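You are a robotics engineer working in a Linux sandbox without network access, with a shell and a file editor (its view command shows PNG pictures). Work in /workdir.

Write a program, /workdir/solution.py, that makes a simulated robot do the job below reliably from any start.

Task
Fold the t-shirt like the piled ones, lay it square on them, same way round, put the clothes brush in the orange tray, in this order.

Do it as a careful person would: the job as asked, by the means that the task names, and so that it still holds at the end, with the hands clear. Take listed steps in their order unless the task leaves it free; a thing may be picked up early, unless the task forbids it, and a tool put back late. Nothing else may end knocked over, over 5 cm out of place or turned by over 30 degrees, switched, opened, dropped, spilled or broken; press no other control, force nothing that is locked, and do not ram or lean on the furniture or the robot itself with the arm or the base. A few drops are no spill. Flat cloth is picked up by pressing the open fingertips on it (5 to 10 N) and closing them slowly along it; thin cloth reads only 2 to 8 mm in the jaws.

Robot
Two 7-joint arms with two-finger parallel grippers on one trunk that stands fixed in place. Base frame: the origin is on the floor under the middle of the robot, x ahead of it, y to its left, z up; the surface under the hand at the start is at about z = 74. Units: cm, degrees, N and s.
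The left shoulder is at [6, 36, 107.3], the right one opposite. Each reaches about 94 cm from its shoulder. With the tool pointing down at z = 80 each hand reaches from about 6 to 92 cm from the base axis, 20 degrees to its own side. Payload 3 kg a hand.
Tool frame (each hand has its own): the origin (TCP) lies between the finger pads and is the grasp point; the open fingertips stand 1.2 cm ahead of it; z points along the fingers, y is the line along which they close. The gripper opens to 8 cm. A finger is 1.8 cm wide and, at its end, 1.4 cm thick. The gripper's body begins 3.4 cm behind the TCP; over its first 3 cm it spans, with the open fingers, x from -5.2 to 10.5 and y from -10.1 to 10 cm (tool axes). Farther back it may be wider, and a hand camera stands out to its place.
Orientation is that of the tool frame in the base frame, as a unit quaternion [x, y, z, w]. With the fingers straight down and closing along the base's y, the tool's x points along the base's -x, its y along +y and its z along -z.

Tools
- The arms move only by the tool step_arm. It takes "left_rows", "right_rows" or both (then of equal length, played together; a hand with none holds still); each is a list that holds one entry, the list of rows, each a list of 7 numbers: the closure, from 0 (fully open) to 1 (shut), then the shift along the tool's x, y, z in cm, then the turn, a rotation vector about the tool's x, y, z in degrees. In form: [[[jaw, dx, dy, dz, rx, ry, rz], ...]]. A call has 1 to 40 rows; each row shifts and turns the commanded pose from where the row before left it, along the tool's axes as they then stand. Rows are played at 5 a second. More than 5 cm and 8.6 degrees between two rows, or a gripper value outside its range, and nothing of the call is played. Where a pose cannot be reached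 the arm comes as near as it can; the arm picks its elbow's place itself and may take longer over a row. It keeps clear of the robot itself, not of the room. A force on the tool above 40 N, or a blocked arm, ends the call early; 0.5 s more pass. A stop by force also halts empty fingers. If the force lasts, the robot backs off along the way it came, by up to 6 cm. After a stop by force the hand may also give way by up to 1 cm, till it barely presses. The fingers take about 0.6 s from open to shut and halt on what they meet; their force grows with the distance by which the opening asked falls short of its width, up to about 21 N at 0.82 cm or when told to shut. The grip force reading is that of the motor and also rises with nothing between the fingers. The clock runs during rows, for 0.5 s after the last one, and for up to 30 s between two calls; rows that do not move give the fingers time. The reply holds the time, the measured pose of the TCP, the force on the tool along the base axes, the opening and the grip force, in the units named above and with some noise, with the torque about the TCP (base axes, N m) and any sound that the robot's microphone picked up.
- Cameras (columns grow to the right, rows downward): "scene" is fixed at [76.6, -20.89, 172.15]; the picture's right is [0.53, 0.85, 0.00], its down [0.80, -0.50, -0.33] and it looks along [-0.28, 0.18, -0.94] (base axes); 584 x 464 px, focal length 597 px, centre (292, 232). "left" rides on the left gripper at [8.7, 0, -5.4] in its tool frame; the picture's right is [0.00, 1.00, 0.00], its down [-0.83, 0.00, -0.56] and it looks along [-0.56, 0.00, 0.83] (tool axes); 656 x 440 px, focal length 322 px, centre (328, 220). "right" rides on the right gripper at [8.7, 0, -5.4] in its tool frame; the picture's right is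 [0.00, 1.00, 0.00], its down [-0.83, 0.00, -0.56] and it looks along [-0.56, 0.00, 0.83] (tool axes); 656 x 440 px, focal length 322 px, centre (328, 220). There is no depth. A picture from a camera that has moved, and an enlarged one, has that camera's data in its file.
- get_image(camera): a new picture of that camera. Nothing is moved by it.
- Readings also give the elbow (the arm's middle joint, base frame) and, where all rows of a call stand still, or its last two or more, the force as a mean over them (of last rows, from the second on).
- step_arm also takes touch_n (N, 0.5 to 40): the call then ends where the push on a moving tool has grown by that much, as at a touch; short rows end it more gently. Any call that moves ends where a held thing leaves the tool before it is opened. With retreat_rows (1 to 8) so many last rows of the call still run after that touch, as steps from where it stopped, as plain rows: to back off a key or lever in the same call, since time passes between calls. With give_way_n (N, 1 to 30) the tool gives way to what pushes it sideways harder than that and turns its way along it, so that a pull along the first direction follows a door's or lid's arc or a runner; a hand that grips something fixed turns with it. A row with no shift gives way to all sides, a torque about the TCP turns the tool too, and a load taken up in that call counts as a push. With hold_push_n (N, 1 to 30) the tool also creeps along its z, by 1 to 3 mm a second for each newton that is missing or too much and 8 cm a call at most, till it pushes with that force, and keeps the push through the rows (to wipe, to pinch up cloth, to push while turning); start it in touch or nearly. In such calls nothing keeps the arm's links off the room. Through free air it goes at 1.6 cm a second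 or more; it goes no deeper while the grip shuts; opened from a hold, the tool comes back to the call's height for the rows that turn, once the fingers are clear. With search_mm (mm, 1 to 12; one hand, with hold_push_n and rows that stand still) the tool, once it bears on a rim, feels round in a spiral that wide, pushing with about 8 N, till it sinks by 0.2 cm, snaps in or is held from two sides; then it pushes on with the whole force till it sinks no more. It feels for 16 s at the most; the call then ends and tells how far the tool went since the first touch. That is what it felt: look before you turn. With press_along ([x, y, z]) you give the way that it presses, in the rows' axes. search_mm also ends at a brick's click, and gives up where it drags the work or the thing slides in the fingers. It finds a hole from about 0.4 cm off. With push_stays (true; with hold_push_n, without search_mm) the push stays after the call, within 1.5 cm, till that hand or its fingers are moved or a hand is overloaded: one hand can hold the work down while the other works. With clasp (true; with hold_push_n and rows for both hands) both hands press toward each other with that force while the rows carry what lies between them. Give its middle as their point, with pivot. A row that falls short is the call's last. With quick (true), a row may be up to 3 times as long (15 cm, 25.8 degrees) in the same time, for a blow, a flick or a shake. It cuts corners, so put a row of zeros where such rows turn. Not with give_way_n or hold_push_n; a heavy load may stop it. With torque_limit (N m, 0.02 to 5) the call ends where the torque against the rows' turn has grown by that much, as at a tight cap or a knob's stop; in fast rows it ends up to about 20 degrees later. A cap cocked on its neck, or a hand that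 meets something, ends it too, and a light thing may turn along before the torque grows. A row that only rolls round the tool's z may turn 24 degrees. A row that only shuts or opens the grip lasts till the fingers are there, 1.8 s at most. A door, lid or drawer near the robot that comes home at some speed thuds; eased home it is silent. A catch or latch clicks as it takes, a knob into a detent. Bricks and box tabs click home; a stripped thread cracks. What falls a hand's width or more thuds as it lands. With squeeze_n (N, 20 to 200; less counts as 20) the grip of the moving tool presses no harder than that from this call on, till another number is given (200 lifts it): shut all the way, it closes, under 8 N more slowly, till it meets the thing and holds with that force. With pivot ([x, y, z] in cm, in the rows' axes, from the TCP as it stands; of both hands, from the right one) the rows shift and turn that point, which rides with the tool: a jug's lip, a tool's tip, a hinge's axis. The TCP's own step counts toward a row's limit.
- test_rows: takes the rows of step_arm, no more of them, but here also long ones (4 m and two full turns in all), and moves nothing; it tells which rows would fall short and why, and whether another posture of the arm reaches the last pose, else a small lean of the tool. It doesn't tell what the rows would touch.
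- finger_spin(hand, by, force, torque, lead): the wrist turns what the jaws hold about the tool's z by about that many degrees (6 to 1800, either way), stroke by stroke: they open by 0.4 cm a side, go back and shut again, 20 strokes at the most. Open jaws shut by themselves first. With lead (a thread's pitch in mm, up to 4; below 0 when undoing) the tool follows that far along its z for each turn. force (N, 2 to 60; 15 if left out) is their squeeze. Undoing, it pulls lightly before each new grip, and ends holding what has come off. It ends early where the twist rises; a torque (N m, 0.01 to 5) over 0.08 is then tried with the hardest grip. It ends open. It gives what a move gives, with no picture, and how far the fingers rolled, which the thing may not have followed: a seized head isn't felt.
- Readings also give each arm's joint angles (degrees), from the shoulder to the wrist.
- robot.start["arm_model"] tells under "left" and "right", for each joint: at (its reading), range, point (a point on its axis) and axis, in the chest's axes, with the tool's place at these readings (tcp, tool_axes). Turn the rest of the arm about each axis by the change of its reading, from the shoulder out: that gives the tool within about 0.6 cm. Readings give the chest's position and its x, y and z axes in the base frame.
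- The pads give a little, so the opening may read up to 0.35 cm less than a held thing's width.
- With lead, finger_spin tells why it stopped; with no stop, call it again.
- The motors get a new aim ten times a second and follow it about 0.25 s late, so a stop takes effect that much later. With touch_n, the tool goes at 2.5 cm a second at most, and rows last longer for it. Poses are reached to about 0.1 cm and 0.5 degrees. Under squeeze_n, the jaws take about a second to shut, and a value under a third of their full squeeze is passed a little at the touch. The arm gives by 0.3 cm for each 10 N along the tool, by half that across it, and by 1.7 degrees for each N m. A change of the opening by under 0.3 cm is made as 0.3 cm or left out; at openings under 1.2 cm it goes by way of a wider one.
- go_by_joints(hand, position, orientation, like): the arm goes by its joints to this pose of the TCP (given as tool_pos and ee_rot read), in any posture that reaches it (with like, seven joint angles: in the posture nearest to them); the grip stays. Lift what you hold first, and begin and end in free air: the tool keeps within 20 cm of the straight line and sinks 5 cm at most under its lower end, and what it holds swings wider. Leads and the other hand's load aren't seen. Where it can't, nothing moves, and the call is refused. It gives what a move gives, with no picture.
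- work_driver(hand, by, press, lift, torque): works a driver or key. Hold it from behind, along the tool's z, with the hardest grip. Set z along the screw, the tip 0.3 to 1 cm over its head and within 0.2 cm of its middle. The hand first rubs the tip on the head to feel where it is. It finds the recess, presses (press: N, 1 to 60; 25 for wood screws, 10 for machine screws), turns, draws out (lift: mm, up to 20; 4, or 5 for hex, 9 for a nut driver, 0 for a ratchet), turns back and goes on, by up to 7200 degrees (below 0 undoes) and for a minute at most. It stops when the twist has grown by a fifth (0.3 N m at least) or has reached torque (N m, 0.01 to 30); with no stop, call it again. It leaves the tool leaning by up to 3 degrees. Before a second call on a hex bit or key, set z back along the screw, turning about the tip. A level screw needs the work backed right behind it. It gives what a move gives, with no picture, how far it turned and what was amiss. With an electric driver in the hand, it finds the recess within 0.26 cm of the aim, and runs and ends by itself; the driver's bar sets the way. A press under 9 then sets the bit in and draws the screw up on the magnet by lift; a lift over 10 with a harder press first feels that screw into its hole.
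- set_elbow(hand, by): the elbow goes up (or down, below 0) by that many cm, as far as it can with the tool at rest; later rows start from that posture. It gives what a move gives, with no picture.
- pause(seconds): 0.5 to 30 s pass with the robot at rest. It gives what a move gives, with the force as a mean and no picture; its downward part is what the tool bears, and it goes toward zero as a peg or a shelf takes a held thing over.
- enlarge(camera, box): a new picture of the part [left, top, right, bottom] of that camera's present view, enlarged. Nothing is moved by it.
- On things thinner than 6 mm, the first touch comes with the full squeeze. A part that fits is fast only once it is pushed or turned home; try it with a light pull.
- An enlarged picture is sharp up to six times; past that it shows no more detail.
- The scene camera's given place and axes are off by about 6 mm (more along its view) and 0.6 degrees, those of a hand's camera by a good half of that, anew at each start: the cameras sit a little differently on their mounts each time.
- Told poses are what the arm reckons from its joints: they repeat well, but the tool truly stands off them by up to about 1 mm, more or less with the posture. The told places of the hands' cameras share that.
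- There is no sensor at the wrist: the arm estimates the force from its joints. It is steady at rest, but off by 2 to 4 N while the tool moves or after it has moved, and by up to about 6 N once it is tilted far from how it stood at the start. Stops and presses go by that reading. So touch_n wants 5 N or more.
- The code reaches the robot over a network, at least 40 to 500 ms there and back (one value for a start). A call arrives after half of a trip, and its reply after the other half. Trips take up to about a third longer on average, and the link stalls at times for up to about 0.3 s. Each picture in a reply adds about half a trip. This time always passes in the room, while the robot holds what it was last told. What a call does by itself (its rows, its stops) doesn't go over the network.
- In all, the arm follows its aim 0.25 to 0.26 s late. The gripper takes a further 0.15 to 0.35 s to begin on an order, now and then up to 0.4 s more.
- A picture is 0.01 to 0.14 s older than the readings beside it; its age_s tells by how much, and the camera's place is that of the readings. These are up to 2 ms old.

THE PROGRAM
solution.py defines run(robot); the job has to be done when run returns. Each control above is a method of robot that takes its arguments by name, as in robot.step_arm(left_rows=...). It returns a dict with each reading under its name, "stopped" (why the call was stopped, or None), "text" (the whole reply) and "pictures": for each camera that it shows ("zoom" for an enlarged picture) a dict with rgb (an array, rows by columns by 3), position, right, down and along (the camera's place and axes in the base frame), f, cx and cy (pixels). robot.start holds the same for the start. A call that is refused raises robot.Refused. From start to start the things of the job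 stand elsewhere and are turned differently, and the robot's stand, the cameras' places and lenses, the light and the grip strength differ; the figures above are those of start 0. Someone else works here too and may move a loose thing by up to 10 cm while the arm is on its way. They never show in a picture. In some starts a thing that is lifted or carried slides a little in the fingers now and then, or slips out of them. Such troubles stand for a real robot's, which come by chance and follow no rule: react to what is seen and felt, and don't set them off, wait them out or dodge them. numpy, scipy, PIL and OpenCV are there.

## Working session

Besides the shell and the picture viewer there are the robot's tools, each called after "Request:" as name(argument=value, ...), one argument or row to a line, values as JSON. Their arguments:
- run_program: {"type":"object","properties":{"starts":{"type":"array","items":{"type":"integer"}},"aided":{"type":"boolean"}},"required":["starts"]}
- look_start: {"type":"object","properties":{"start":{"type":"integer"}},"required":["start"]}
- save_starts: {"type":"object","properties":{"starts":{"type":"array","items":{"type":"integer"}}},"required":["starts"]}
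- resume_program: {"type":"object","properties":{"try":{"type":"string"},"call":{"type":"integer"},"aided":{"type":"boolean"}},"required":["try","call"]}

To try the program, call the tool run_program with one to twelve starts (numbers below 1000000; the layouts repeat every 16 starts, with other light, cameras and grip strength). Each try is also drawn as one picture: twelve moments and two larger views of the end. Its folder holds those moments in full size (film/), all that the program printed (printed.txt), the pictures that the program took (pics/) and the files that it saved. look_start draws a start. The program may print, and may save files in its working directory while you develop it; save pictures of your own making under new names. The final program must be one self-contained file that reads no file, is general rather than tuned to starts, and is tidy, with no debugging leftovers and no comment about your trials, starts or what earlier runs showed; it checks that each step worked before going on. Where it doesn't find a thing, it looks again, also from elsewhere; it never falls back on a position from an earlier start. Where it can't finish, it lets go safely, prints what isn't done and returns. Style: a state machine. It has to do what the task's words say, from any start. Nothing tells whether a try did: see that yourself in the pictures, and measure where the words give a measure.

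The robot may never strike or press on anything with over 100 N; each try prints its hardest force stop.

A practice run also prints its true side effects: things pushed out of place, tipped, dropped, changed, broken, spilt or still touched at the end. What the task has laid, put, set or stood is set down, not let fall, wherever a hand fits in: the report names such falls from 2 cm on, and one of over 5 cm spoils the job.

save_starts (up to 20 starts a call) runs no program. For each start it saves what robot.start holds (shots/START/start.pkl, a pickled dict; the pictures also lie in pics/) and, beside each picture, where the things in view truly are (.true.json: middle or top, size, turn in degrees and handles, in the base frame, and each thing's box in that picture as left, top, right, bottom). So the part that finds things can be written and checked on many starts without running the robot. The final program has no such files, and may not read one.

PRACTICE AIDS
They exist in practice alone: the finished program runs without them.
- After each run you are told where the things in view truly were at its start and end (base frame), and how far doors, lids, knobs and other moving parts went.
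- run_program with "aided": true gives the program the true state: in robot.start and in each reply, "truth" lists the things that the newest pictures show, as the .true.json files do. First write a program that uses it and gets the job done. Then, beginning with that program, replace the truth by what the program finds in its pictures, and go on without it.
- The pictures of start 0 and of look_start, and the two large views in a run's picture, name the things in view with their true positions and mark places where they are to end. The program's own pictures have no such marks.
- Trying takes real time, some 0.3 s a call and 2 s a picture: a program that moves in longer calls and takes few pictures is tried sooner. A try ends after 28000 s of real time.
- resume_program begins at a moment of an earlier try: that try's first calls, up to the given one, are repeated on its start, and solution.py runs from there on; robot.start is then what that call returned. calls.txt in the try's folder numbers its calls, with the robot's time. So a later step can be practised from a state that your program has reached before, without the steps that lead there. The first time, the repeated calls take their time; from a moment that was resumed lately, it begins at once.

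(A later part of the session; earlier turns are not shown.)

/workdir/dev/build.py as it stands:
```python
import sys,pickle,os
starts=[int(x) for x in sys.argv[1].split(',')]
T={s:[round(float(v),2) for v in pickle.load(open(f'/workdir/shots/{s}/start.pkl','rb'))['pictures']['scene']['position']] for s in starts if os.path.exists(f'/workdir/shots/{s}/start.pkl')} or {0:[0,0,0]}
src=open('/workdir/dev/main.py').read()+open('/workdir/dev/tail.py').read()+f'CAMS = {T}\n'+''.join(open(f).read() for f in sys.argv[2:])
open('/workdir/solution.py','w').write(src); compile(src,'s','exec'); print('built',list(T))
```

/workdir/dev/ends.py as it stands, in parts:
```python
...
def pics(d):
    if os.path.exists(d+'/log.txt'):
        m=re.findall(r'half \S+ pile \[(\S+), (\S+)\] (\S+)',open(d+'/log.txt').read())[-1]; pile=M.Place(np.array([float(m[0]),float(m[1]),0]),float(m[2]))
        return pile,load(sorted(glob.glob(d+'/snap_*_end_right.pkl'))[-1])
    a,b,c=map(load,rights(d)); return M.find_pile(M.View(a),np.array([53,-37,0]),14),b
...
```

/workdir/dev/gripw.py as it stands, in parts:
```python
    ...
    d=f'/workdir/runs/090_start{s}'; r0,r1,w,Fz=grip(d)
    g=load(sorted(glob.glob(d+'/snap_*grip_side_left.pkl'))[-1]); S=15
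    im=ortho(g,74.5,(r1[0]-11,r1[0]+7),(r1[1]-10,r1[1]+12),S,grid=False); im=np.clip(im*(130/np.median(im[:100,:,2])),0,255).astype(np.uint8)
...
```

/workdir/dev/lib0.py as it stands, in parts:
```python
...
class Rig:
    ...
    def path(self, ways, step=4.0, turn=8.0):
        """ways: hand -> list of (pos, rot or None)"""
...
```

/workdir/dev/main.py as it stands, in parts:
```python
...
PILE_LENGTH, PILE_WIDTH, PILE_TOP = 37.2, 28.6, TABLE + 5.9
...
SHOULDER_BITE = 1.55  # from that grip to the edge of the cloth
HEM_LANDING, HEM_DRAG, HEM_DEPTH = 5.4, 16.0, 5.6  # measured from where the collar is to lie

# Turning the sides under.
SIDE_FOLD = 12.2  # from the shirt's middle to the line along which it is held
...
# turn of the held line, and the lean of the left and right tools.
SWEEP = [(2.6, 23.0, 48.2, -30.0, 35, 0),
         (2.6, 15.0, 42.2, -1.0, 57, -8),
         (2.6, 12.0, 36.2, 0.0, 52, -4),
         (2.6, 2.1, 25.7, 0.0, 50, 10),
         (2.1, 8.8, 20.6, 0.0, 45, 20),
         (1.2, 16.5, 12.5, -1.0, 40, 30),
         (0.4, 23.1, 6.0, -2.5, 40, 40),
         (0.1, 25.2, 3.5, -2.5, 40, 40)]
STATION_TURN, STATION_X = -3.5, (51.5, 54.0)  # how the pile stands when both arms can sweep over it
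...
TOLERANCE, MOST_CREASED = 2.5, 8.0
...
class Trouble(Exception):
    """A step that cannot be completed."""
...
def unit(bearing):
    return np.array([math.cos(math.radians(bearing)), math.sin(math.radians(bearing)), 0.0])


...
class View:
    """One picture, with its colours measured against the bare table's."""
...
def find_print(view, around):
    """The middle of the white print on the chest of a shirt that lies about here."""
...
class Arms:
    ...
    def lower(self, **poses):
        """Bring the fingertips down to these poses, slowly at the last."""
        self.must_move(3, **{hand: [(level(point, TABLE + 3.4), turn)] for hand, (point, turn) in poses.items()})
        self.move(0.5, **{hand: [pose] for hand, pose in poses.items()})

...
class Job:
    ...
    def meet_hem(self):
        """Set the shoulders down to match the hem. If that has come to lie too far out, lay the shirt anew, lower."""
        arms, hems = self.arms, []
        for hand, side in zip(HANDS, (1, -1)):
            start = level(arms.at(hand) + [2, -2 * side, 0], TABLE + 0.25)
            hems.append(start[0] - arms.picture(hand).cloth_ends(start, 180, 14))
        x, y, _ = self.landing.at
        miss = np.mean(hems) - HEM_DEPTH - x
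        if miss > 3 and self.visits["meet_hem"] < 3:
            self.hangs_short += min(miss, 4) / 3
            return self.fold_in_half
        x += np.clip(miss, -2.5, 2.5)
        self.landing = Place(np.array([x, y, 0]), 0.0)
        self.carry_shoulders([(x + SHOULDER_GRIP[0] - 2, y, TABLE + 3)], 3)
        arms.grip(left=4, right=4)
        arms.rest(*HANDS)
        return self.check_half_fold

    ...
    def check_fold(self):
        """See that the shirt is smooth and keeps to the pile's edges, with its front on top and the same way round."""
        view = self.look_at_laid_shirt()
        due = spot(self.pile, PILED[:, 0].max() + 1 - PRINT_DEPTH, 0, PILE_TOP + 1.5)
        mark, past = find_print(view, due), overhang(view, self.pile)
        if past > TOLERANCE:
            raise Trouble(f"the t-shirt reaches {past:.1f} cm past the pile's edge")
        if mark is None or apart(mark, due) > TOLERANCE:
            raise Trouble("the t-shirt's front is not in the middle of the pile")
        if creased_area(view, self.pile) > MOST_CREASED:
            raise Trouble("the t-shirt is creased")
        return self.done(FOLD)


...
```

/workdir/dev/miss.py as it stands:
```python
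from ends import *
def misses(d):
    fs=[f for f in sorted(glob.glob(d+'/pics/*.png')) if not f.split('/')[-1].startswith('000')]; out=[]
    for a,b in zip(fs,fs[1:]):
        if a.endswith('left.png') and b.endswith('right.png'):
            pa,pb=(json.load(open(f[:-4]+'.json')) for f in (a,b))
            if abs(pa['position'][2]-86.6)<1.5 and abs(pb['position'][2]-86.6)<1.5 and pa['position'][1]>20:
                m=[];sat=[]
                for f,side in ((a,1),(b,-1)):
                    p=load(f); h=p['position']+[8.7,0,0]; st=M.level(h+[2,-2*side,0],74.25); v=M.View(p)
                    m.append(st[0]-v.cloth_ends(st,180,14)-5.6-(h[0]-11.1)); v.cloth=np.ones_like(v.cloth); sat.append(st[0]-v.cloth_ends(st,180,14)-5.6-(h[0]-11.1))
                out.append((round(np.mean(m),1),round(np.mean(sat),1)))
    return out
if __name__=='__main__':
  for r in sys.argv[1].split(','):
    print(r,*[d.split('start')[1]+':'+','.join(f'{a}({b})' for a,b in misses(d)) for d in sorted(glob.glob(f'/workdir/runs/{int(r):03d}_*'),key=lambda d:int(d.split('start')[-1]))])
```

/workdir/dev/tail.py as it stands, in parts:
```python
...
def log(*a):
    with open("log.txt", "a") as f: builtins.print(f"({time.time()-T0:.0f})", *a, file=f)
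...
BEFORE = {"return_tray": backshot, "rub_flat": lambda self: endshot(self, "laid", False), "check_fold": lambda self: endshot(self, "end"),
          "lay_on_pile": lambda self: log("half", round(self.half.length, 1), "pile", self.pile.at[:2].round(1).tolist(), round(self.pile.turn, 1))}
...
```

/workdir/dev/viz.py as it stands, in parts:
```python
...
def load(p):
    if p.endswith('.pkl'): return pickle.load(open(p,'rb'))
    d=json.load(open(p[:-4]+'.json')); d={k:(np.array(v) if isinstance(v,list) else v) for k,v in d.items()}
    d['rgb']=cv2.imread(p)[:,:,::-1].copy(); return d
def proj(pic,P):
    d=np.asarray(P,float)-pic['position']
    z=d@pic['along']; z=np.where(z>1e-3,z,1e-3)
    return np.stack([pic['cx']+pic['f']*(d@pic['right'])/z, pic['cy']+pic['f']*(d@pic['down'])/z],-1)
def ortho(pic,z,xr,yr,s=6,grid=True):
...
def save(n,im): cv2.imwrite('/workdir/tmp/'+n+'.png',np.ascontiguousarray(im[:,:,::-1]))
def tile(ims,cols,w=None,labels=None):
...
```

```bash
cd /workdir/dev; python3 - <<'E'
s=open('main.py').read()
def rep(a,b):
    global s
    assert s.count(a)==1,(a,s.count(a)); s=s.replace(a,b)
rep('''        """Set the shoulders down to match the hem. If that has come to lie too far out, lay the shirt anew, lower."""''','''        """Set the shoulders down to match the hem. If that is too far off, lay the shirt anew from another height."""''')
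rep('''        if miss > 3 and self.visits["meet_hem"] < 3:
            self.hangs_short += min(miss, 4) / 3
            return self.fold_in_half
        x += np.clip(miss, -2.5, 2.5)
''','''        if abs(miss) > HEM_PLAY and self.visits["meet_hem"] < 4:
            self.hangs_short += np.clip(miss, -4, 4) / 3.5
            return self.fold_in_half
        x += np.clip(miss, -HEM_PLAY, HEM_PLAY)
''')
rep("  # measured from where the collar is to lie\n","  # measured from where the collar is to lie\nHEM_PLAY = 2.7  # how far the shoulders may follow a hem that lands off its place\n")
rep('''SWEEP = [(2.6, 23.0, 48.2, -30.0, 35, 0),
         (2.6, 15.0, 42.2, -1.0, 57, -8),
         (2.6, 12.0, 36.2, 0.0, 52, -4),
         (2.6, 2.1, 25.7, 0.0, 50, 10),
         (2.1, 8.8, 20.6, 0.0, 45, 20),
         (1.2, 16.5, 12.5, -1.0, 40, 30),
         (0.4, 23.1, 6.0, -2.5, 40, 40),
         (0.1, 25.2, 3.5, -2.5, 40, 40)]''','''SWEEP = [(1.9, 23.0, 48.2, -30.0, 35, 0),
         (1.9, 15.0, 42.2, -1.0, 57, -8),
         (1.9, 12.0, 36.2, 0.0, 52, -4),
         (1.9, 2.1, 25.7, 0.0, 50, 10),
         (1.4, 8.8, 20.6, 0.0, 45, 20),
         (0.5, 16.5, 12.5, -1.0, 40, 30),
         (-0.3, 23.1, 6.0, -2.5, 40, 40),
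         (-0.6, 25.2, 3.5, -2.5, 40, 40)]''')
rep('''        if past > TOLERANCE:
''','''        if abs(self.half.length - PILE_LENGTH) > TOLERANCE:
            raise Trouble(f"the t-shirt is folded {self.half.length:.1f} cm long")
        if past > TOLERANCE:
''')
open('main.py','w').write(s)
E
awk 'length>120' main.py; python3 -c "import main"; cp main.py main_v17.py; cp main.py ../solution.py
```

```text
(no output)
```

Request:
run_program(
  starts=[256,257,258,259,260,261,262,263,264,265,266,267],
)

```text
start 256: the program ran to its end; ended at 345 s after 178 calls; force stops 0; side effects: none; picture: runs/094_start256/film.png
truly, at the start (base frame, cm): purple t-shirt middle [63.6, -33.6, 75.1], its own corners (two of the hem, then the upper outer ends) [[61.9, -19.8, 77.4], [93.6, -29.3, 74.2], [54.4, -3.1, 74.1], [64.2, -67.0, 74.1]], the middle of its top edge [42.0, -39.3, 74.2], 53% lying open; clothes brush middle [58.6, 3.2, 75.8], turned 172.0 degrees; crew tray top [77.0, 10.0, 74.4], turned -90.0 degrees; orange tray middle [77.0, 10.0, 75.7], turned -90.0 degrees
truly, at the end (base frame, cm): purple t-shirt middle [54.2, -86.0, 81.2], its own corners (two of the hem, then the upper outer ends) [[65.7, -78.6, 80.2], [63.8, -83.8, 80.0], [57.6, -85.0, 80.0], [63.2, -87.2, 81.0]], the middle of its top edge [71.7, -82.4, 80.0], 27% lying open; clothes brush middle [76.2, 10.5, 76.2], turned 90.0 degrees; crew tray top [76.2, 10.3, 74.4], turned -90.0 degrees
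The job is done.

start 257: the program ran to its end; ended at 316 s after 163 calls; force stops 0; side effects: none; picture: runs/094_start257/film.png
truly, at the start (base frame, cm): purple t-shirt middle [48.0, -17.5, 75.1], its own corners (two of the hem, then the upper outer ends) [[46.2, -3.7, 77.4], [77.9, -13.1, 74.2], [38.7, 12.9, 74.1], [48.8, -50.9, 74.1]], the middle of its top edge [26.4, -23.4, 74.2], 53% lying open; clothes brush middle [41.1, 28.7, 75.8], turned 164.0 degrees; crew tray top [62.0, 25.0, 74.4], turned -90.0 degrees; orange tray middle [62.0, 25.0, 75.7], turned -90.0 degrees
truly, at the end (base frame, cm): purple t-shirt middle [46.5, -73.7, 81.1], its own corners (two of the hem, then the upper outer ends) [[57.4, -67.2, 80.0], [57.1, -72.1, 80.0], [51.4, -74.9, 80.0], [55.2, -74.2, 80.6]], the middle of its top edge [63.8, -65.9, 80.0], 28% lying open; clothes brush middle [62.6, 25.5, 76.2], turned 90.0 degrees; crew tray top [62.2, 25.1, 74.4], turned -90.0 degrees; orange tray middle [62.2, 25.1, 75.7], turned -90.0 degrees; folded purple t-shirt middle [49.8, -71.3, 78.9], turned -76.0 degrees; folded purple t-shirt middle [49.8, -70.8, 76.9], turned -75.0 degrees; folded purple t-shirt middle [49.4, -71.5, 75.0], turned -78.0 degrees
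The job is done.

start 258: the program ran to its end; ended at 342 s after 179 calls; force stops 0; side effects: none; picture: runs/094_start258/film.png
truly, at the start (base frame, cm): purple t-shirt middle [61.8, -19.4, 75.1], its own corners (two of the hem, then the upper outer ends) [[60.0, -5.6, 77.4], [91.7, -15.1, 74.2], [52.6, 11.1, 74.1], [62.4, -52.8, 74.1]], the middle of its top edge [40.2, -25.2, 74.2], 53% lying open; clothes brush middle [63.0, 28.0, 75.8], turned -25.0 degrees; crew tray top [77.0, 25.0, 74.4], turned -90.0 degrees; orange tray middle [77.0, 25.0, 75.7], turned -90.0 degrees
truly, at the end (base frame, cm): purple t-shirt middle [56.1, -73.6, 81.2], its own corners (two of the hem, then the upper outer ends) [[68.7, -69.8, 80.0], [65.9, -71.4, 80.0], [62.2, -72.6, 80.0], [61.7, -77.1, 81.6]], the middle of its top edge [74.7, -73.7, 80.0], 26% lying open; clothes brush middle [76.5, 24.7, 76.2], turned -90.0 degrees; crew tray top [76.6, 24.9, 74.4], turned -90.0 degrees; folded purple t-shirt middle [59.2, -72.5, 78.9], turned -94.0 degrees; orange tray middle [76.6, 24.9, 75.7], turned -90.0 degrees
The job is done.

start 259: the program ran to its end; ended at 312 s after 163 calls; force stops 0; side effects: none; picture: runs/094_start259/film.png
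truly, at the start (base frame, cm): purple t-shirt middle [63.1, -28.2, 75.1], its own corners (two of the hem, then the upper outer ends) [[61.2, -14.4, 77.4], [93.0, -23.7, 74.2], [53.7, 2.2, 74.1], [64.0, -61.6, 74.1]], the middle of its top edge [41.5, -34.2, 74.2], 53% lying open; clothes brush middle [47.3, 12.5, 75.8], turned -86.0 degrees; crew tray top [77.0, 15.0, 74.4], turned -90.0 degrees; orange tray middle [77.0, 15.0, 75.7], turned -90.0 degrees
truly, at the end (base frame, cm): purple t-shirt middle [53.0, -79.4, 81.2], its own corners (two of the hem, then the upper outer ends) [[66.2, -79.7, 80.0], [63.2, -79.6, 80.0], [58.6, -79.7, 80.0], [60.7, -84.0, 81.3]], the middle of its top edge [71.7, -83.0, 80.0], 28% lying open; clothes brush middle [76.7, 14.8, 76.2], turned -90.0 degrees; crew tray top [76.8, 14.9, 74.4], turned -90.0 degrees
The job is done.

start 260: the program ran to its end; ended at 349 s after 163 calls; force stops 0; side effects: none; picture: runs/094_start260/film.png
truly, at the start (base frame, cm): purple t-shirt middle [55.3, -23.1, 75.1], its own corners (two of the hem, then the upper outer ends) [[53.7, -9.2, 77.4], [85.3, -19.0, 74.2], [46.4, 7.5, 74.1], [55.7, -56.5, 74.1]], the middle of its top edge [33.6, -28.7, 74.2], 53% lying open; clothes brush middle [48.0, 19.1, 75.8], turned 22.0 degrees; crew tray top [72.0, 20.0, 74.4], turned -90.0 degrees; orange tray middle [72.0, 20.0, 75.7], turned -90.0 degrees
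truly, at the end (base frame, cm): purple t-shirt middle [51.2, -78.2, 81.2], its own corners (two of the hem, then the upper outer ends) [[63.4, -76.1, 80.0], [61.0, -76.8, 80.0], [55.9, -78.5, 80.0], [59.4, -79.4, 80.9]], the middle of its top edge [70.4, -76.7, 80.0], 29% lying open; clothes brush middle [71.8, 20.6, 76.2], turned 90.0 degrees; crew tray top [72.0, 20.1, 74.4], turned -90.0 degrees; orange tray middle [72.0, 20.1, 75.7], turned -90.0 degrees
The job is done.

start 261: the program ran to its end; ended at 315 s after 163 calls; force stops 0; side effects: none; picture: runs/094_start261/film.png
truly, at the start (base frame, cm): purple t-shirt middle [51.8, -19.4, 75.1], its own corners (two of the hem, then the upper outer ends) [[50.1, -5.6, 77.4], [81.7, -15.1, 74.2], [42.6, 11.1, 74.1], [52.4, -52.8, 74.1]], the middle of its top edge [30.2, -25.2, 74.2], 53% lying open; clothes brush middle [55.6, 33.0, 75.8], turned 79.0 degrees; crew tray top [67.0, 25.0, 74.4], turned -90.0 degrees; orange tray middle [67.0, 25.0, 75.7], turned -90.0 degrees
truly, at the end (base frame, cm): purple t-shirt middle [43.2, -70.7, 81.1], its own corners (two of the hem, then the upper outer ends) [[55.1, -67.4, 80.2], [51.0, -70.3, 80.4], [46.9, -69.6, 80.0], [52.2, -73.2, 81.2]], the middle of its top edge [62.0, -69.7, 80.0], 28% lying open; clothes brush middle [67.4, 25.2, 76.2], turned 90.0 degrees; crew tray top [67.2, 25.0, 74.4], turned -90.0 degrees; orange tray middle [67.2, 25.0, 75.7], turned -90.0 degrees; folded purple t-shirt middle [46.3, -69.5, 78.9], turned -91.0 degrees; folded purple t-shirt middle [46.4, -69.0, 76.9], turned -90.0 degrees; folded purple t-shirt middle [45.8, -69.5, 75.0], turned -92.0 degrees
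The job is done.

start 262: the program ran to its end; ended at 306 s after 163 calls; force stops 0; side effects: none; picture: runs/094_start262/film.png
truly, at the start (base frame, cm): purple t-shirt middle [56.8, -29.4, 75.1], its own corners (two of the hem, then the upper outer ends) [[55.1, -15.6, 77.4], [86.7, -25.1, 74.2], [47.6, 1.1, 74.1], [57.4, -62.8, 74.1]], the middle of its top edge [35.2, -35.2, 74.2], 53% lying open; clothes brush middle [46.6, 9.2, 75.8], turned -176.0 degrees; crew tray top [72.0, 15.0, 74.4], turned -90.0 degrees; orange tray middle [72.0, 15.0, 75.7], turned -90.0 degrees
truly, at the end (base frame, cm): purple t-shirt middle [54.8, -78.0, 81.1], its own corners (two of the hem, then the upper outer ends) [[68.7, -72.0, 80.0], [67.2, -79.7, 80.0], [59.6, -80.1, 80.0], [61.0, -82.5, 81.2]], the middle of its top edge [72.5, -76.4, 80.0], 28% lying open; clothes brush middle [72.8, 15.3, 76.2], turned -89.0 degrees; crew tray top [72.4, 14.9, 74.4], turned -90.0 degrees
The job is done.

start 263: the program ran to its end; ended at 362 s after 175 calls; force stops 0; side effects: none; picture: runs/094_start263/film.png
truly, at the start (base frame, cm): purple t-shirt middle [61.8, -24.4, 75.1], its own corners (two of the hem, then the upper outer ends) [[60.0, -10.6, 77.4], [91.7, -20.1, 74.2], [52.6, 6.1, 74.1], [62.4, -57.8, 74.1]], the middle of its top edge [40.2, -30.2, 74.2], 53% lying open; clothes brush middle [60.7, 17.6, 75.8], turned -176.0 degrees; crew tray top [77.0, 20.0, 74.4], turned -90.0 degrees; orange tray middle [77.0, 20.0, 75.7], turned -90.0 degrees
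truly, at the end (base frame, cm): purple t-shirt middle [64.1, -74.5, 81.1], its own corners (two of the hem, then the upper outer ends) [[77.7, -71.5, 80.0], [76.2, -73.7, 80.0], [68.8, -72.0, 80.0], [71.6, -78.6, 81.0]], the middle of its top edge [82.3, -75.4, 80.0], 27% lying open; clothes brush middle [76.6, 20.4, 76.2], turned -90.0 degrees; crew tray top [76.7, 20.1, 74.4], turned -90.0 degrees
The job is done.

start 264: the program ran to its end; ended at 351 s after 165 calls; force stops 0; side effects: none; picture: runs/094_start264/film.png
truly, at the start (base frame, cm): purple t-shirt middle [55.5, -27.8, 75.1], its own corners (two of the hem, then the upper outer ends) [[53.8, -14.0, 77.4], [85.5, -23.6, 74.2], [46.4, 2.7, 74.1], [56.0, -61.2, 74.1]], the middle of its top edge [33.9, -33.5, 74.2], 53% lying open; clothes brush middle [41.2, 13.8, 75.8], turned -49.0 degrees; crew tray top [72.0, 15.0, 74.4], turned -90.0 degrees; orange tray middle [72.0, 15.0, 75.7], turned -90.0 degrees
truly, at the end (base frame, cm): purple t-shirt middle [53.3, -83.1, 81.1], its own corners (two of the hem, then the upper outer ends) [[64.2, -79.6, 80.1], [62.1, -84.5, 80.5], [58.4, -84.6, 80.0], [60.7, -86.1, 81.0]], the middle of its top edge [72.0, -80.7, 80.0], 29% lying open; clothes brush middle [71.7, 15.1, 76.2], turned -90.0 degrees; crew tray top [71.8, 14.8, 74.4], turned -90.0 degrees
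The job is done.

start 265: the program ran to its end; ended at 326 s after 165 calls; force stops 0; side effects: none; picture: runs/094_start265/film.png
truly, at the start (base frame, cm): purple t-shirt middle [56.8, -19.4, 75.1], its own corners (two of the hem, then the upper outer ends) [[55.0, -5.6, 77.4], [86.7, -15.1, 74.2], [47.6, 11.1, 74.1], [57.4, -52.8, 74.1]], the middle of its top edge [35.2, -25.2, 74.2], 53% lying open; clothes brush middle [55.2, 24.8, 75.8], turned 75.0 degrees; crew tray top [72.0, 25.0, 74.4], turned -90.0 degrees; orange tray middle [72.0, 25.0, 75.7], turned -90.0 degrees
truly, at the end (base frame, cm): purple t-shirt middle [55.7, -74.9, 81.2], its own corners (two of the hem, then the upper outer ends) [[66.8, -67.5, 80.0], [65.7, -71.7, 80.0], [59.8, -73.7, 80.0], [64.6, -74.5, 80.6]], the middle of its top edge [73.6, -69.7, 80.0], 28% lying open; clothes brush middle [72.7, 25.2, 76.2], turned 90.0 degrees; crew tray top [72.3, 25.0, 74.4], turned -90.0 degrees; orange tray middle [72.3, 25.0, 75.7], turned -90.0 degrees; folded purple t-shirt middle [57.4, -72.8, 78.9], turned -77.0 degrees; folded purple t-shirt middle [57.4, -72.2, 76.9], turned -76.0 degrees
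The job is done.

start 266: the program ran to its end; ended at 308 s after 163 calls; force stops 0; side effects: none; picture: runs/094_start266/film.png
truly, at the start (base frame, cm): purple t-shirt middle [51.8, -14.4, 75.1], its own corners (two of the hem, then the upper outer ends) [[50.1, -0.6, 77.4], [81.7, -10.1, 74.2], [42.6, 16.1, 74.1], [52.4, -47.8, 74.1]], the middle of its top edge [30.2, -20.2, 74.2], 53% lying open; clothes brush middle [53.4, 28.4, 75.8], turned 71.0 degrees; crew tray top [67.0, 30.0, 74.4], turned -90.0 degrees; orange tray middle [67.0, 30.0, 75.7], turned -90.0 degrees
truly, at the end (base frame, cm): purple t-shirt middle [49.7, -67.0, 81.1], its own corners (two of the hem, then the upper outer ends) [[60.3, -64.1, 80.3], [62.8, -69.6, 80.1], [53.1, -65.0, 80.0], [57.8, -69.5, 81.5]], the middle of its top edge [68.0, -66.4, 80.0], 28% lying open; clothes brush middle [66.9, 29.5, 76.2], turned 90.0 degrees; crew tray top [67.0, 29.8, 74.4], turned -90.0 degrees; folded purple t-shirt middle [52.3, -65.7, 78.9], turned -92.0 degrees; orange tray middle [67.0, 29.8, 75.7], turned -90.0 degrees; folded purple t-shirt middle [52.4, -65.1, 76.9], turned -91.0 degrees; folded purple t-shirt middle [51.8, -65.7, 75.0], turned -93.0 degrees
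The job is done.

start 267: the program ran to its end; ended at 351 s after 183 calls; force stops 0; side effects: none; picture: runs/094_start267/film.png
truly, at the start (base frame, cm): purple t-shirt middle [46.8, -24.4, 75.1], its own corners (two of the hem, then the upper outer ends) [[45.0, -10.6, 77.4], [76.7, -20.1, 74.2], [37.6, 6.1, 74.1], [47.4, -57.8, 74.1]], the middle of its top edge [25.2, -30.2, 74.2], 53% lying open; clothes brush middle [38.0, 24.7, 75.8], turned 9.0 degrees; crew tray top [62.0, 20.0, 74.4], turned -90.0 degrees; orange tray middle [62.0, 20.0, 75.7], turned -90.0 degrees
truly, at the end (base frame, cm): purple t-shirt middle [47.9, -78.9, 81.1], its own corners (two of the hem, then the upper outer ends) [[58.9, -78.5, 80.7], [57.2, -80.0, 80.9], [51.9, -77.0, 80.0], [55.3, -83.2, 81.6]], the middle of its top edge [66.7, -78.7, 80.0], 27% lying open; clothes brush middle [61.3, 19.3, 76.2], turned 90.0 degrees; crew tray top [61.6, 20.0, 74.4], turned -90.0 degrees; orange tray middle [61.6, 20.0, 75.7], turned -90.0 degrees
The job is done.
```

```bash
cd /workdir/dev; python3 miss.py 94; cat ../runs/094_*/printed.txt | sort | uniq -c; python3 final.py 94 back
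```

```text
94 256:0.7(-3.2) 257:-0.2(-4.0) 258:1.1(-3.2) 259:-1.2(-3.2) 260:2.2(-3.2) 261:1.1(-3.9) 262:-0.9(-3.6) 263:0.4(-3.3) 264:0.3(-3.5) 265:1.8(-3.2) 266:-0.2(-3.9) 267:0.6(-3.9)
     12 The job is done.
start     le  leM   ri  riM   fo  foM   co    px   py
094_256  13.8 14.2 14.9 15.1 17.9 18.1 17.3 -0.4  0.2
094_257  14.1 15.1 14.7 15.2 18.8 19.3 17.1 -0.9  1.0
094_258  13.6 14.5 13.8 14.6 18.6 19.1 17.8 -0.1 -0.7
094_259  14.0 14.9 13.9 14.4 19.1 20.3 17.6 -0.2 -0.4
094_260  14.1 14.3 13.7 14.0 18.3 19.9 17.9  1.1  0.5
094_261  14.3 14.8 14.3 14.6 18.2 18.8 17.4  0.3  0.0
094_262  14.4 15.3 14.5 14.7 18.7 19.4 17.5 -0.6  0.7
094_263  13.6 14.1 13.4 14.0 18.5 19.2 17.4 -0.2 -0.9
094_264  13.6 14.6 15.5 15.6 18.6 20.0 17.2 -0.8 -0.7
094_265  14.0 15.0 14.4 14.8 17.9 19.0 18.6  0.8 -0.4
094_266  14.3 15.4 15.0 15.3 17.6 18.0 17.5  0.5  0.1
094_267  14.0 14.7 14.2 14.5 18.4 19.0 17.0 -0.6  0.4
```

View /workdir/tmp/a.png

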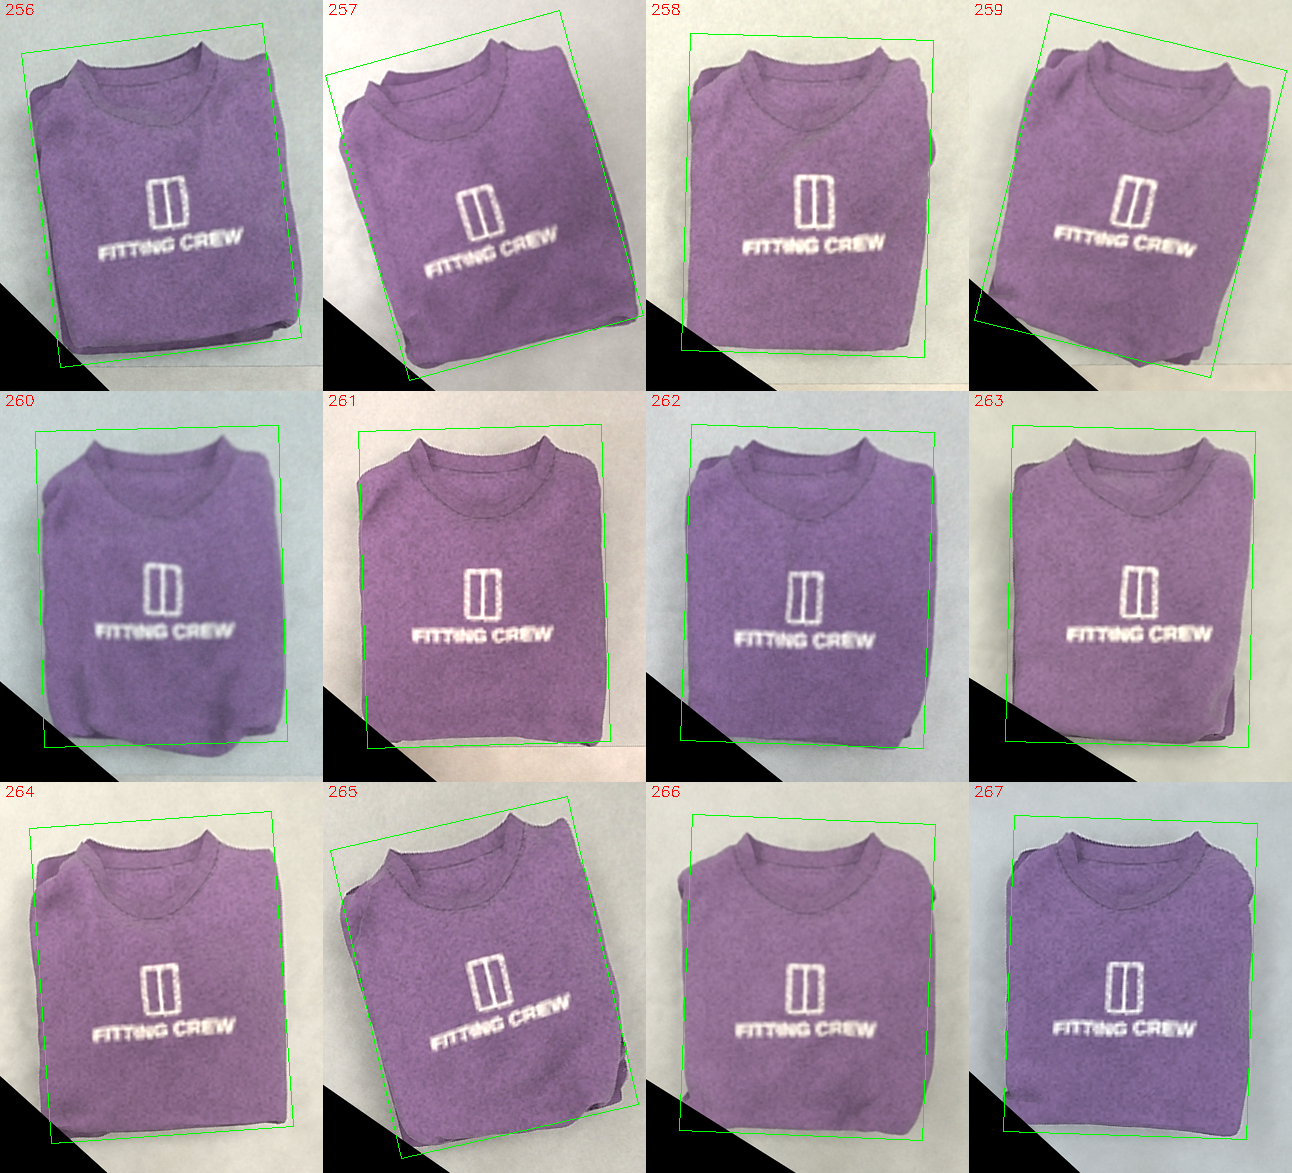

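View /workdir/runs/094_start260/film.png

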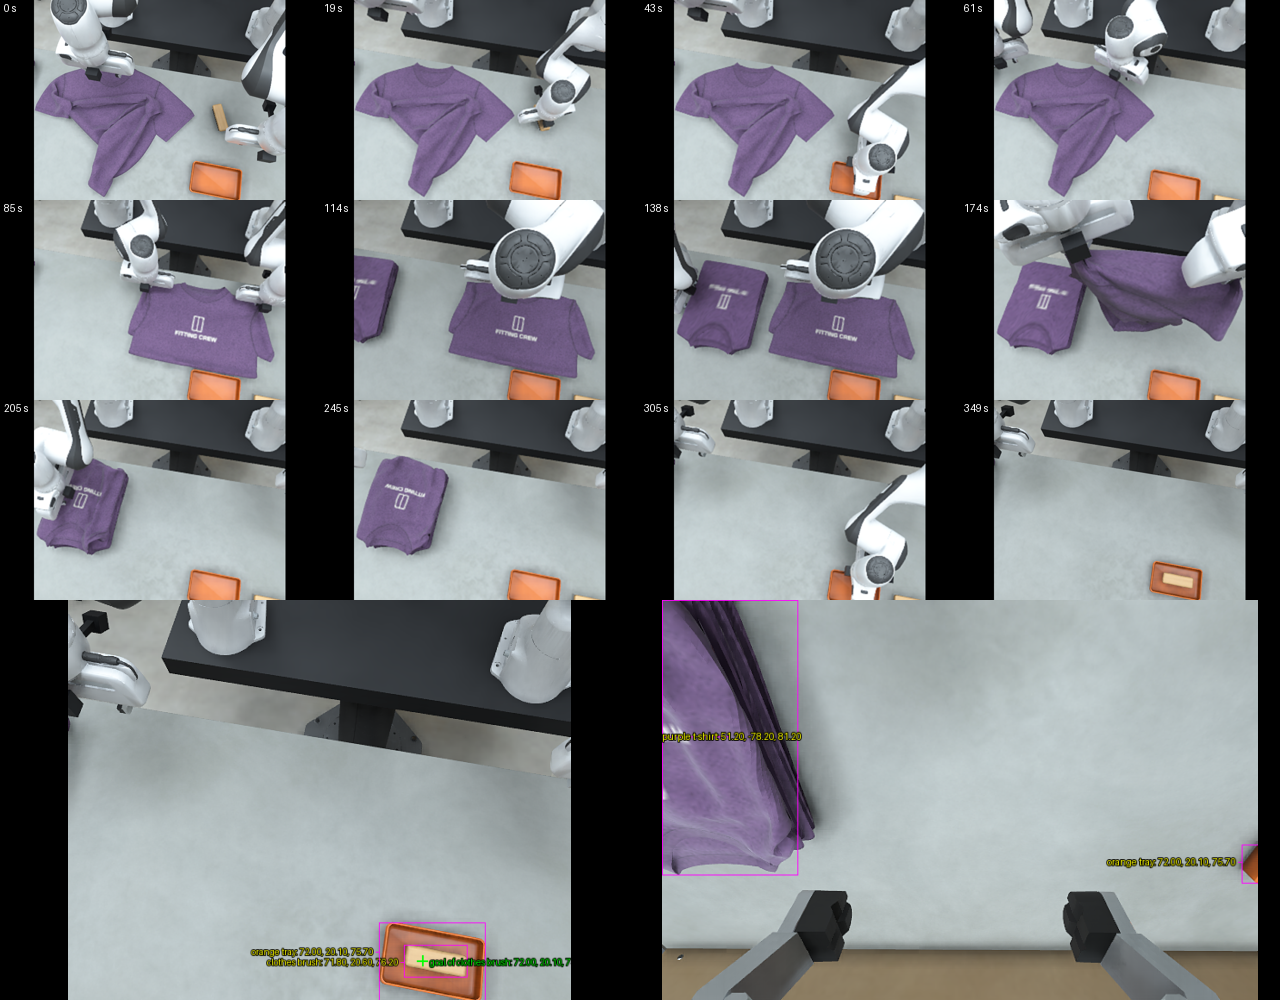

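```bash
cd /workdir/dev; cat > v.py <<'E'
STOP_AT = 'fetch_pile'
def low(self):
    if self.visits["fold_in_half"] == 1: self.hangs_short = 1.6
    log("hangs_short", self.hangs_short)
BEFORE["fold_in_half"] = low
BEFORE["fetch_pile"] = lambda self: log("HALF", self.half)
E
python3 build.py 0,1,2,3 v.py
```

```text
built [0, 1, 2, 3]
```

Request:
run_program(
  starts=[3,7,9,15],
  aided=true,
)

```text
start 3: the program ran to its end; ended at 122 s after 72 calls; force stops 0; side effects: none; picture: runs/095_start3/film.png
truly, at the start (base frame, cm): purple t-shirt middle [63.1, -28.2, 75.1], its own corners (two of the hem, then the upper outer ends) [[61.2, -14.4, 77.4], [93.0, -23.7, 74.2], [53.7, 2.2, 74.1], [64.0, -61.6, 74.1]], the middle of its top edge [41.5, -34.2, 74.2], 53% lying open; clothes brush middle [47.3, 12.5, 75.8], turned -86.0 degrees; crew tray top [77.0, 15.0, 74.4], turned -90.0 degrees; orange tray middle [77.0, 15.0, 75.7], turned -90.0 degrees
truly, at the end (base frame, cm): purple t-shirt middle [54.6, 10.2, 74.7], its own corners (two of the hem, then the upper outer ends) [[39.8, -11.0, 74.2], [40.0, 33.4, 74.2], [51.5, 31.6, 74.6], [54.6, -9.4, 74.5]], the middle of its top edge [36.8, 10.7, 74.2], 50% lying open; clothes brush middle [80.9, 34.3, 75.8], turned -88.0 degrees; crew tray top [79.2, 15.2, 74.4], turned -90.0 degrees
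Not done: dev stop

start 7: the program ran to its end; ended at 89 s after 59 calls; force stops 0; side effects: none; picture: runs/095_start7/film.png
truly, at the start (base frame, cm): purple t-shirt middle [61.8, -24.4, 75.1], its own corners (two of the hem, then the upper outer ends) [[60.1, -10.6, 77.4], [91.7, -20.1, 74.2], [52.6, 6.1, 74.1], [62.4, -57.8, 74.1]], the middle of its top edge [40.2, -30.2, 74.2], 53% lying open; clothes brush middle [60.7, 17.6, 75.8], turned -176.0 degrees; crew tray top [77.0, 20.0, 74.4], turned -90.0 degrees; orange tray middle [77.0, 20.0, 75.7], turned -90.0 degrees
truly, at the end (base frame, cm): purple t-shirt middle [52.5, 10.4, 74.8], its own corners (two of the hem, then the upper outer ends) [[38.5, -14.4, 74.2], [38.1, 33.6, 74.2], [51.2, 31.7, 74.7], [52.5, -12.8, 74.4]], the middle of its top edge [37.2, 9.5, 74.6], 48% lying open; clothes brush middle [81.2, 39.2, 75.8], turned -91.0 degrees; crew tray top [79.5, 20.3, 74.4], turned -90.0 degrees
Not done: dev stop

start 9: the program ran to its end; ended at 108 s after 59 calls; force stops 0; side effects: none; picture: runs/095_start9/film.png
truly, at the start (base frame, cm): purple t-shirt middle [56.8, -19.4, 75.1], its own corners (two of the hem, then the upper outer ends) [[55.0, -5.6, 77.4], [86.7, -15.1, 74.2], [47.6, 11.1, 74.1], [57.4, -52.8, 74.1]], the middle of its top edge [35.2, -25.2, 74.2], 53% lying open; clothes brush middle [55.2, 24.8, 75.8], turned 75.0 degrees; crew tray top [72.0, 25.0, 74.4], turned -90.0 degrees; orange tray middle [72.0, 25.0, 75.7], turned -90.0 degrees
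truly, at the end (base frame, cm): purple t-shirt middle [49.5, 10.1, 74.8], its own corners (two of the hem, then the upper outer ends) [[34.8, -13.8, 74.2], [35.3, 33.8, 74.1], [47.9, 31.5, 74.5], [49.2, -12.2, 75.7]], the middle of its top edge [35.0, 9.9, 74.6], 48% lying open; clothes brush middle [76.1, 44.2, 75.8], turned 90.0 degrees; crew tray top [74.8, 25.1, 74.4], turned -90.0 degrees; orange tray middle [74.8, 25.1, 75.7], turned -90.0 degrees; folded purple t-shirt middle [58.2, -72.1, 78.9], turned -79.0 degrees; folded purple t-shirt middle [58.2, -71.5, 76.9], turned -78.0 degrees
Not done: dev stop

start 15: the program ran to its end; ended at 105 s after 59 calls; force stops 0; side effects: none; picture: runs/095_start15/film.png
truly, at the start (base frame, cm): purple t-shirt middle [62.5, -27.8, 75.1], its own corners (two of the hem, then the upper outer ends) [[60.8, -14.0, 77.4], [92.5, -23.6, 74.2], [53.4, 2.7, 74.3], [63.0, -61.2, 74.1]], the middle of its top edge [40.9, -33.5, 74.2], 53% lying open; clothes brush middle [56.6, 5.9, 75.8], turned -3.0 degrees; crew tray top [77.0, 15.0, 74.4], turned -90.0 degrees; orange tray middle [77.0, 15.0, 75.7], turned -90.0 degrees
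truly, at the end (base frame, cm): purple t-shirt middle [54.9, 9.4, 74.7], its own corners (two of the hem, then the upper outer ends) [[40.1, -13.4, 74.2], [40.4, 32.4, 74.2], [53.1, 33.1, 74.3], [54.9, -12.0, 74.5]], the middle of its top edge [37.1, 8.9, 74.2], 50% lying open; clothes brush middle [81.0, 34.1, 75.8], turned -90.0 degrees; crew tray top [79.9, 15.0, 74.4], turned -90.0 degrees
Not done: dev stop
```

```bash
cd /workdir/dev; cp main.py ../solution.py; python3 miss.py 95; grep -H -E "hangs_short|HALF" ../runs/095_*/log.txt | cut -c9- | sed 's/seam_end.*length/length/'; cat > /tmp/h.py <<'E'
import sys; sys.path.insert(0,'/workdir/dev')
from viz import *
ims=[]
for s in (3,7,9,15):
    d=f'/workdir/runs/095_start{s}'
    g=load(sorted(glob.glob(d+'/snap_*check_half_fold_left.pkl'))[-1]); t=[t for t in g['truth'] if t['name']=='purple t-shirt'][0]
    n=np.array(t['neck']); ims.append(ortho(g,74.6,(n[0]-8,n[0]+38),(n[1]-36,n[1]+36),7,grid=False))
save('a',tile(ims,2,labels=[3,7,9,15]))
E
python3 /tmp/h.py
```

```text
95 3:-3.2(-3.2),-0.1(-3.3) 7:-2.3(-3.2) 9:-0.4(-3.4) 15:-0.3(-3.2)
095_start15/log.txt:(146) hangs_short 1.6
095_start15/log.txt:(343) HALF HalfFold(length=np.float64(36.60059942515644), askew=np.float64(-0.5))
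095_start3/log.txt:(195) hangs_short 1.6
095_start3/log.txt:(331) hangs_short 0.6827057026662967
095_start3/log.txt:(539) HALF HalfFold(length=np.float64(36.607342216272436), askew=np.float64(0.5999999999999996))
095_start7/log.txt:(114) hangs_short 1.6
095_start7/log.txt:(311) HALF HalfFold(length=np.float64(35.609885714083994), askew=np.float64(-0.30000000000000027))
095_start9/log.txt:(170) hangs_short 1.6
095_start9/log.txt:(376) HALF HalfFold(length=np.float64(35.800153538713744), askew=np.float64(-1.0999999999999996))
```

View /workdir/tmp/a.png

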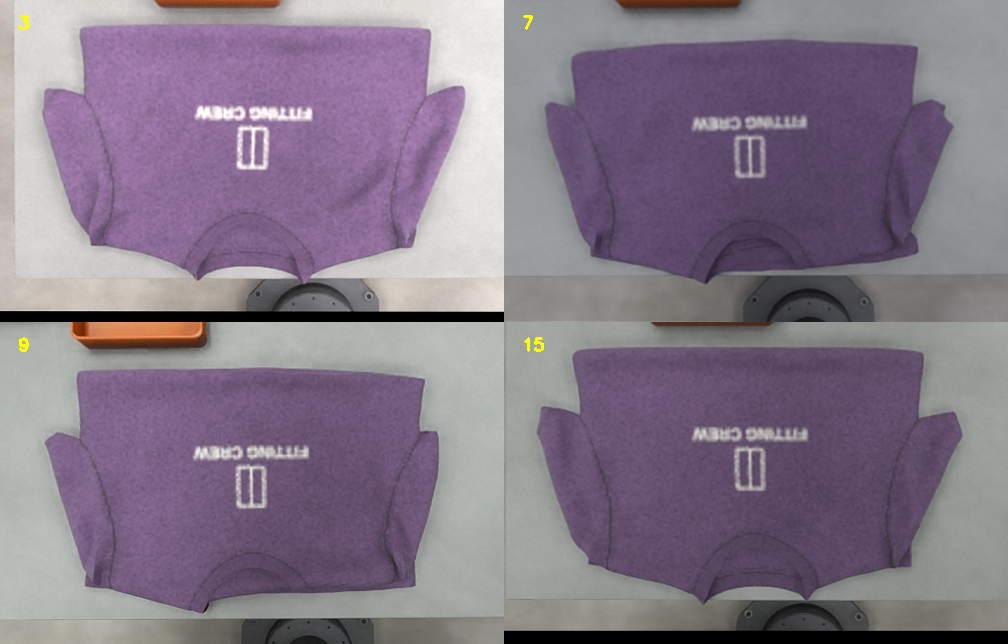

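```bash
cd /workdir/dev; cat > /tmp/h.py <<'E'
import sys; sys.path.insert(0,'/workdir/dev')
from ends import *
ims=[]
for d in [d for r in (92,93,94) for d in sorted(glob.glob(f'/workdir/runs/{r:03d}_*'),key=lambda d:int(d.split('start')[-1]))]:
    if os.path.exists(d+'/log.txt'): g=load(sorted(glob.glob(d+'/snap_*grip_side_left.pkl'))[-1])
    else:
        fs=[f for f in sorted(glob.glob(d+'/pics/*.png')) if not f.split('/')[-1].startswith('000')]; n=lambda f:int(f.split('/')[-1][:3])
        k=[i for i in range(3,len(fs)) if fs[i].endswith('right.png') and fs[i-1].endswith('left.png') and fs[i-2].endswith('left.png') and n(fs[i-1])-n(fs[i-2])==1 and n(fs[i])-n(fs[i-1])>15][-1]
        g=load(fs[k-1])
    m=M.find_print(M.View(g),np.array([55,10,74.9])); c=m-[22.5,0,0]
    a=ortho(g,74.5,(c[0]-2,c[0]+10),(c[1]-18,c[1]+18),6,grid=False)[::-1,::-1]
    pile,p=pics(d); S=6
    ac,al=np.meshgrid(np.arange(18,-18,-1/S),np.arange(21,9,-1/S)); P=pile.at+al[...,None]*M.unit(pile.turn)+ac[...,None]*M.unit(pile.turn+90)+[0,0,80.4]
    uv=(proj(p,P)-.5).astype(np.float32); b=cv2.remap(p['rgb'],uv[...,0],uv[...,1],cv2.INTER_CUBIC)
    w=min(a.shape[1],b.shape[1]); im=np.vstack([np.clip(x[:,:w]*(165/np.median(x[-12:,60:150,2])),0,255).astype(np.uint8) for x in (a,b)]+[np.zeros((4,w,3),np.uint8)])
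    im=np.ascontiguousarray(im); cv2.putText(im,d.split('start')[1],(2,12),0,.45,(255,0,0),1); ims.append(im)
save('a',tile(ims,6))
E
python3 /tmp/h.py
```

```text
(no output)
```

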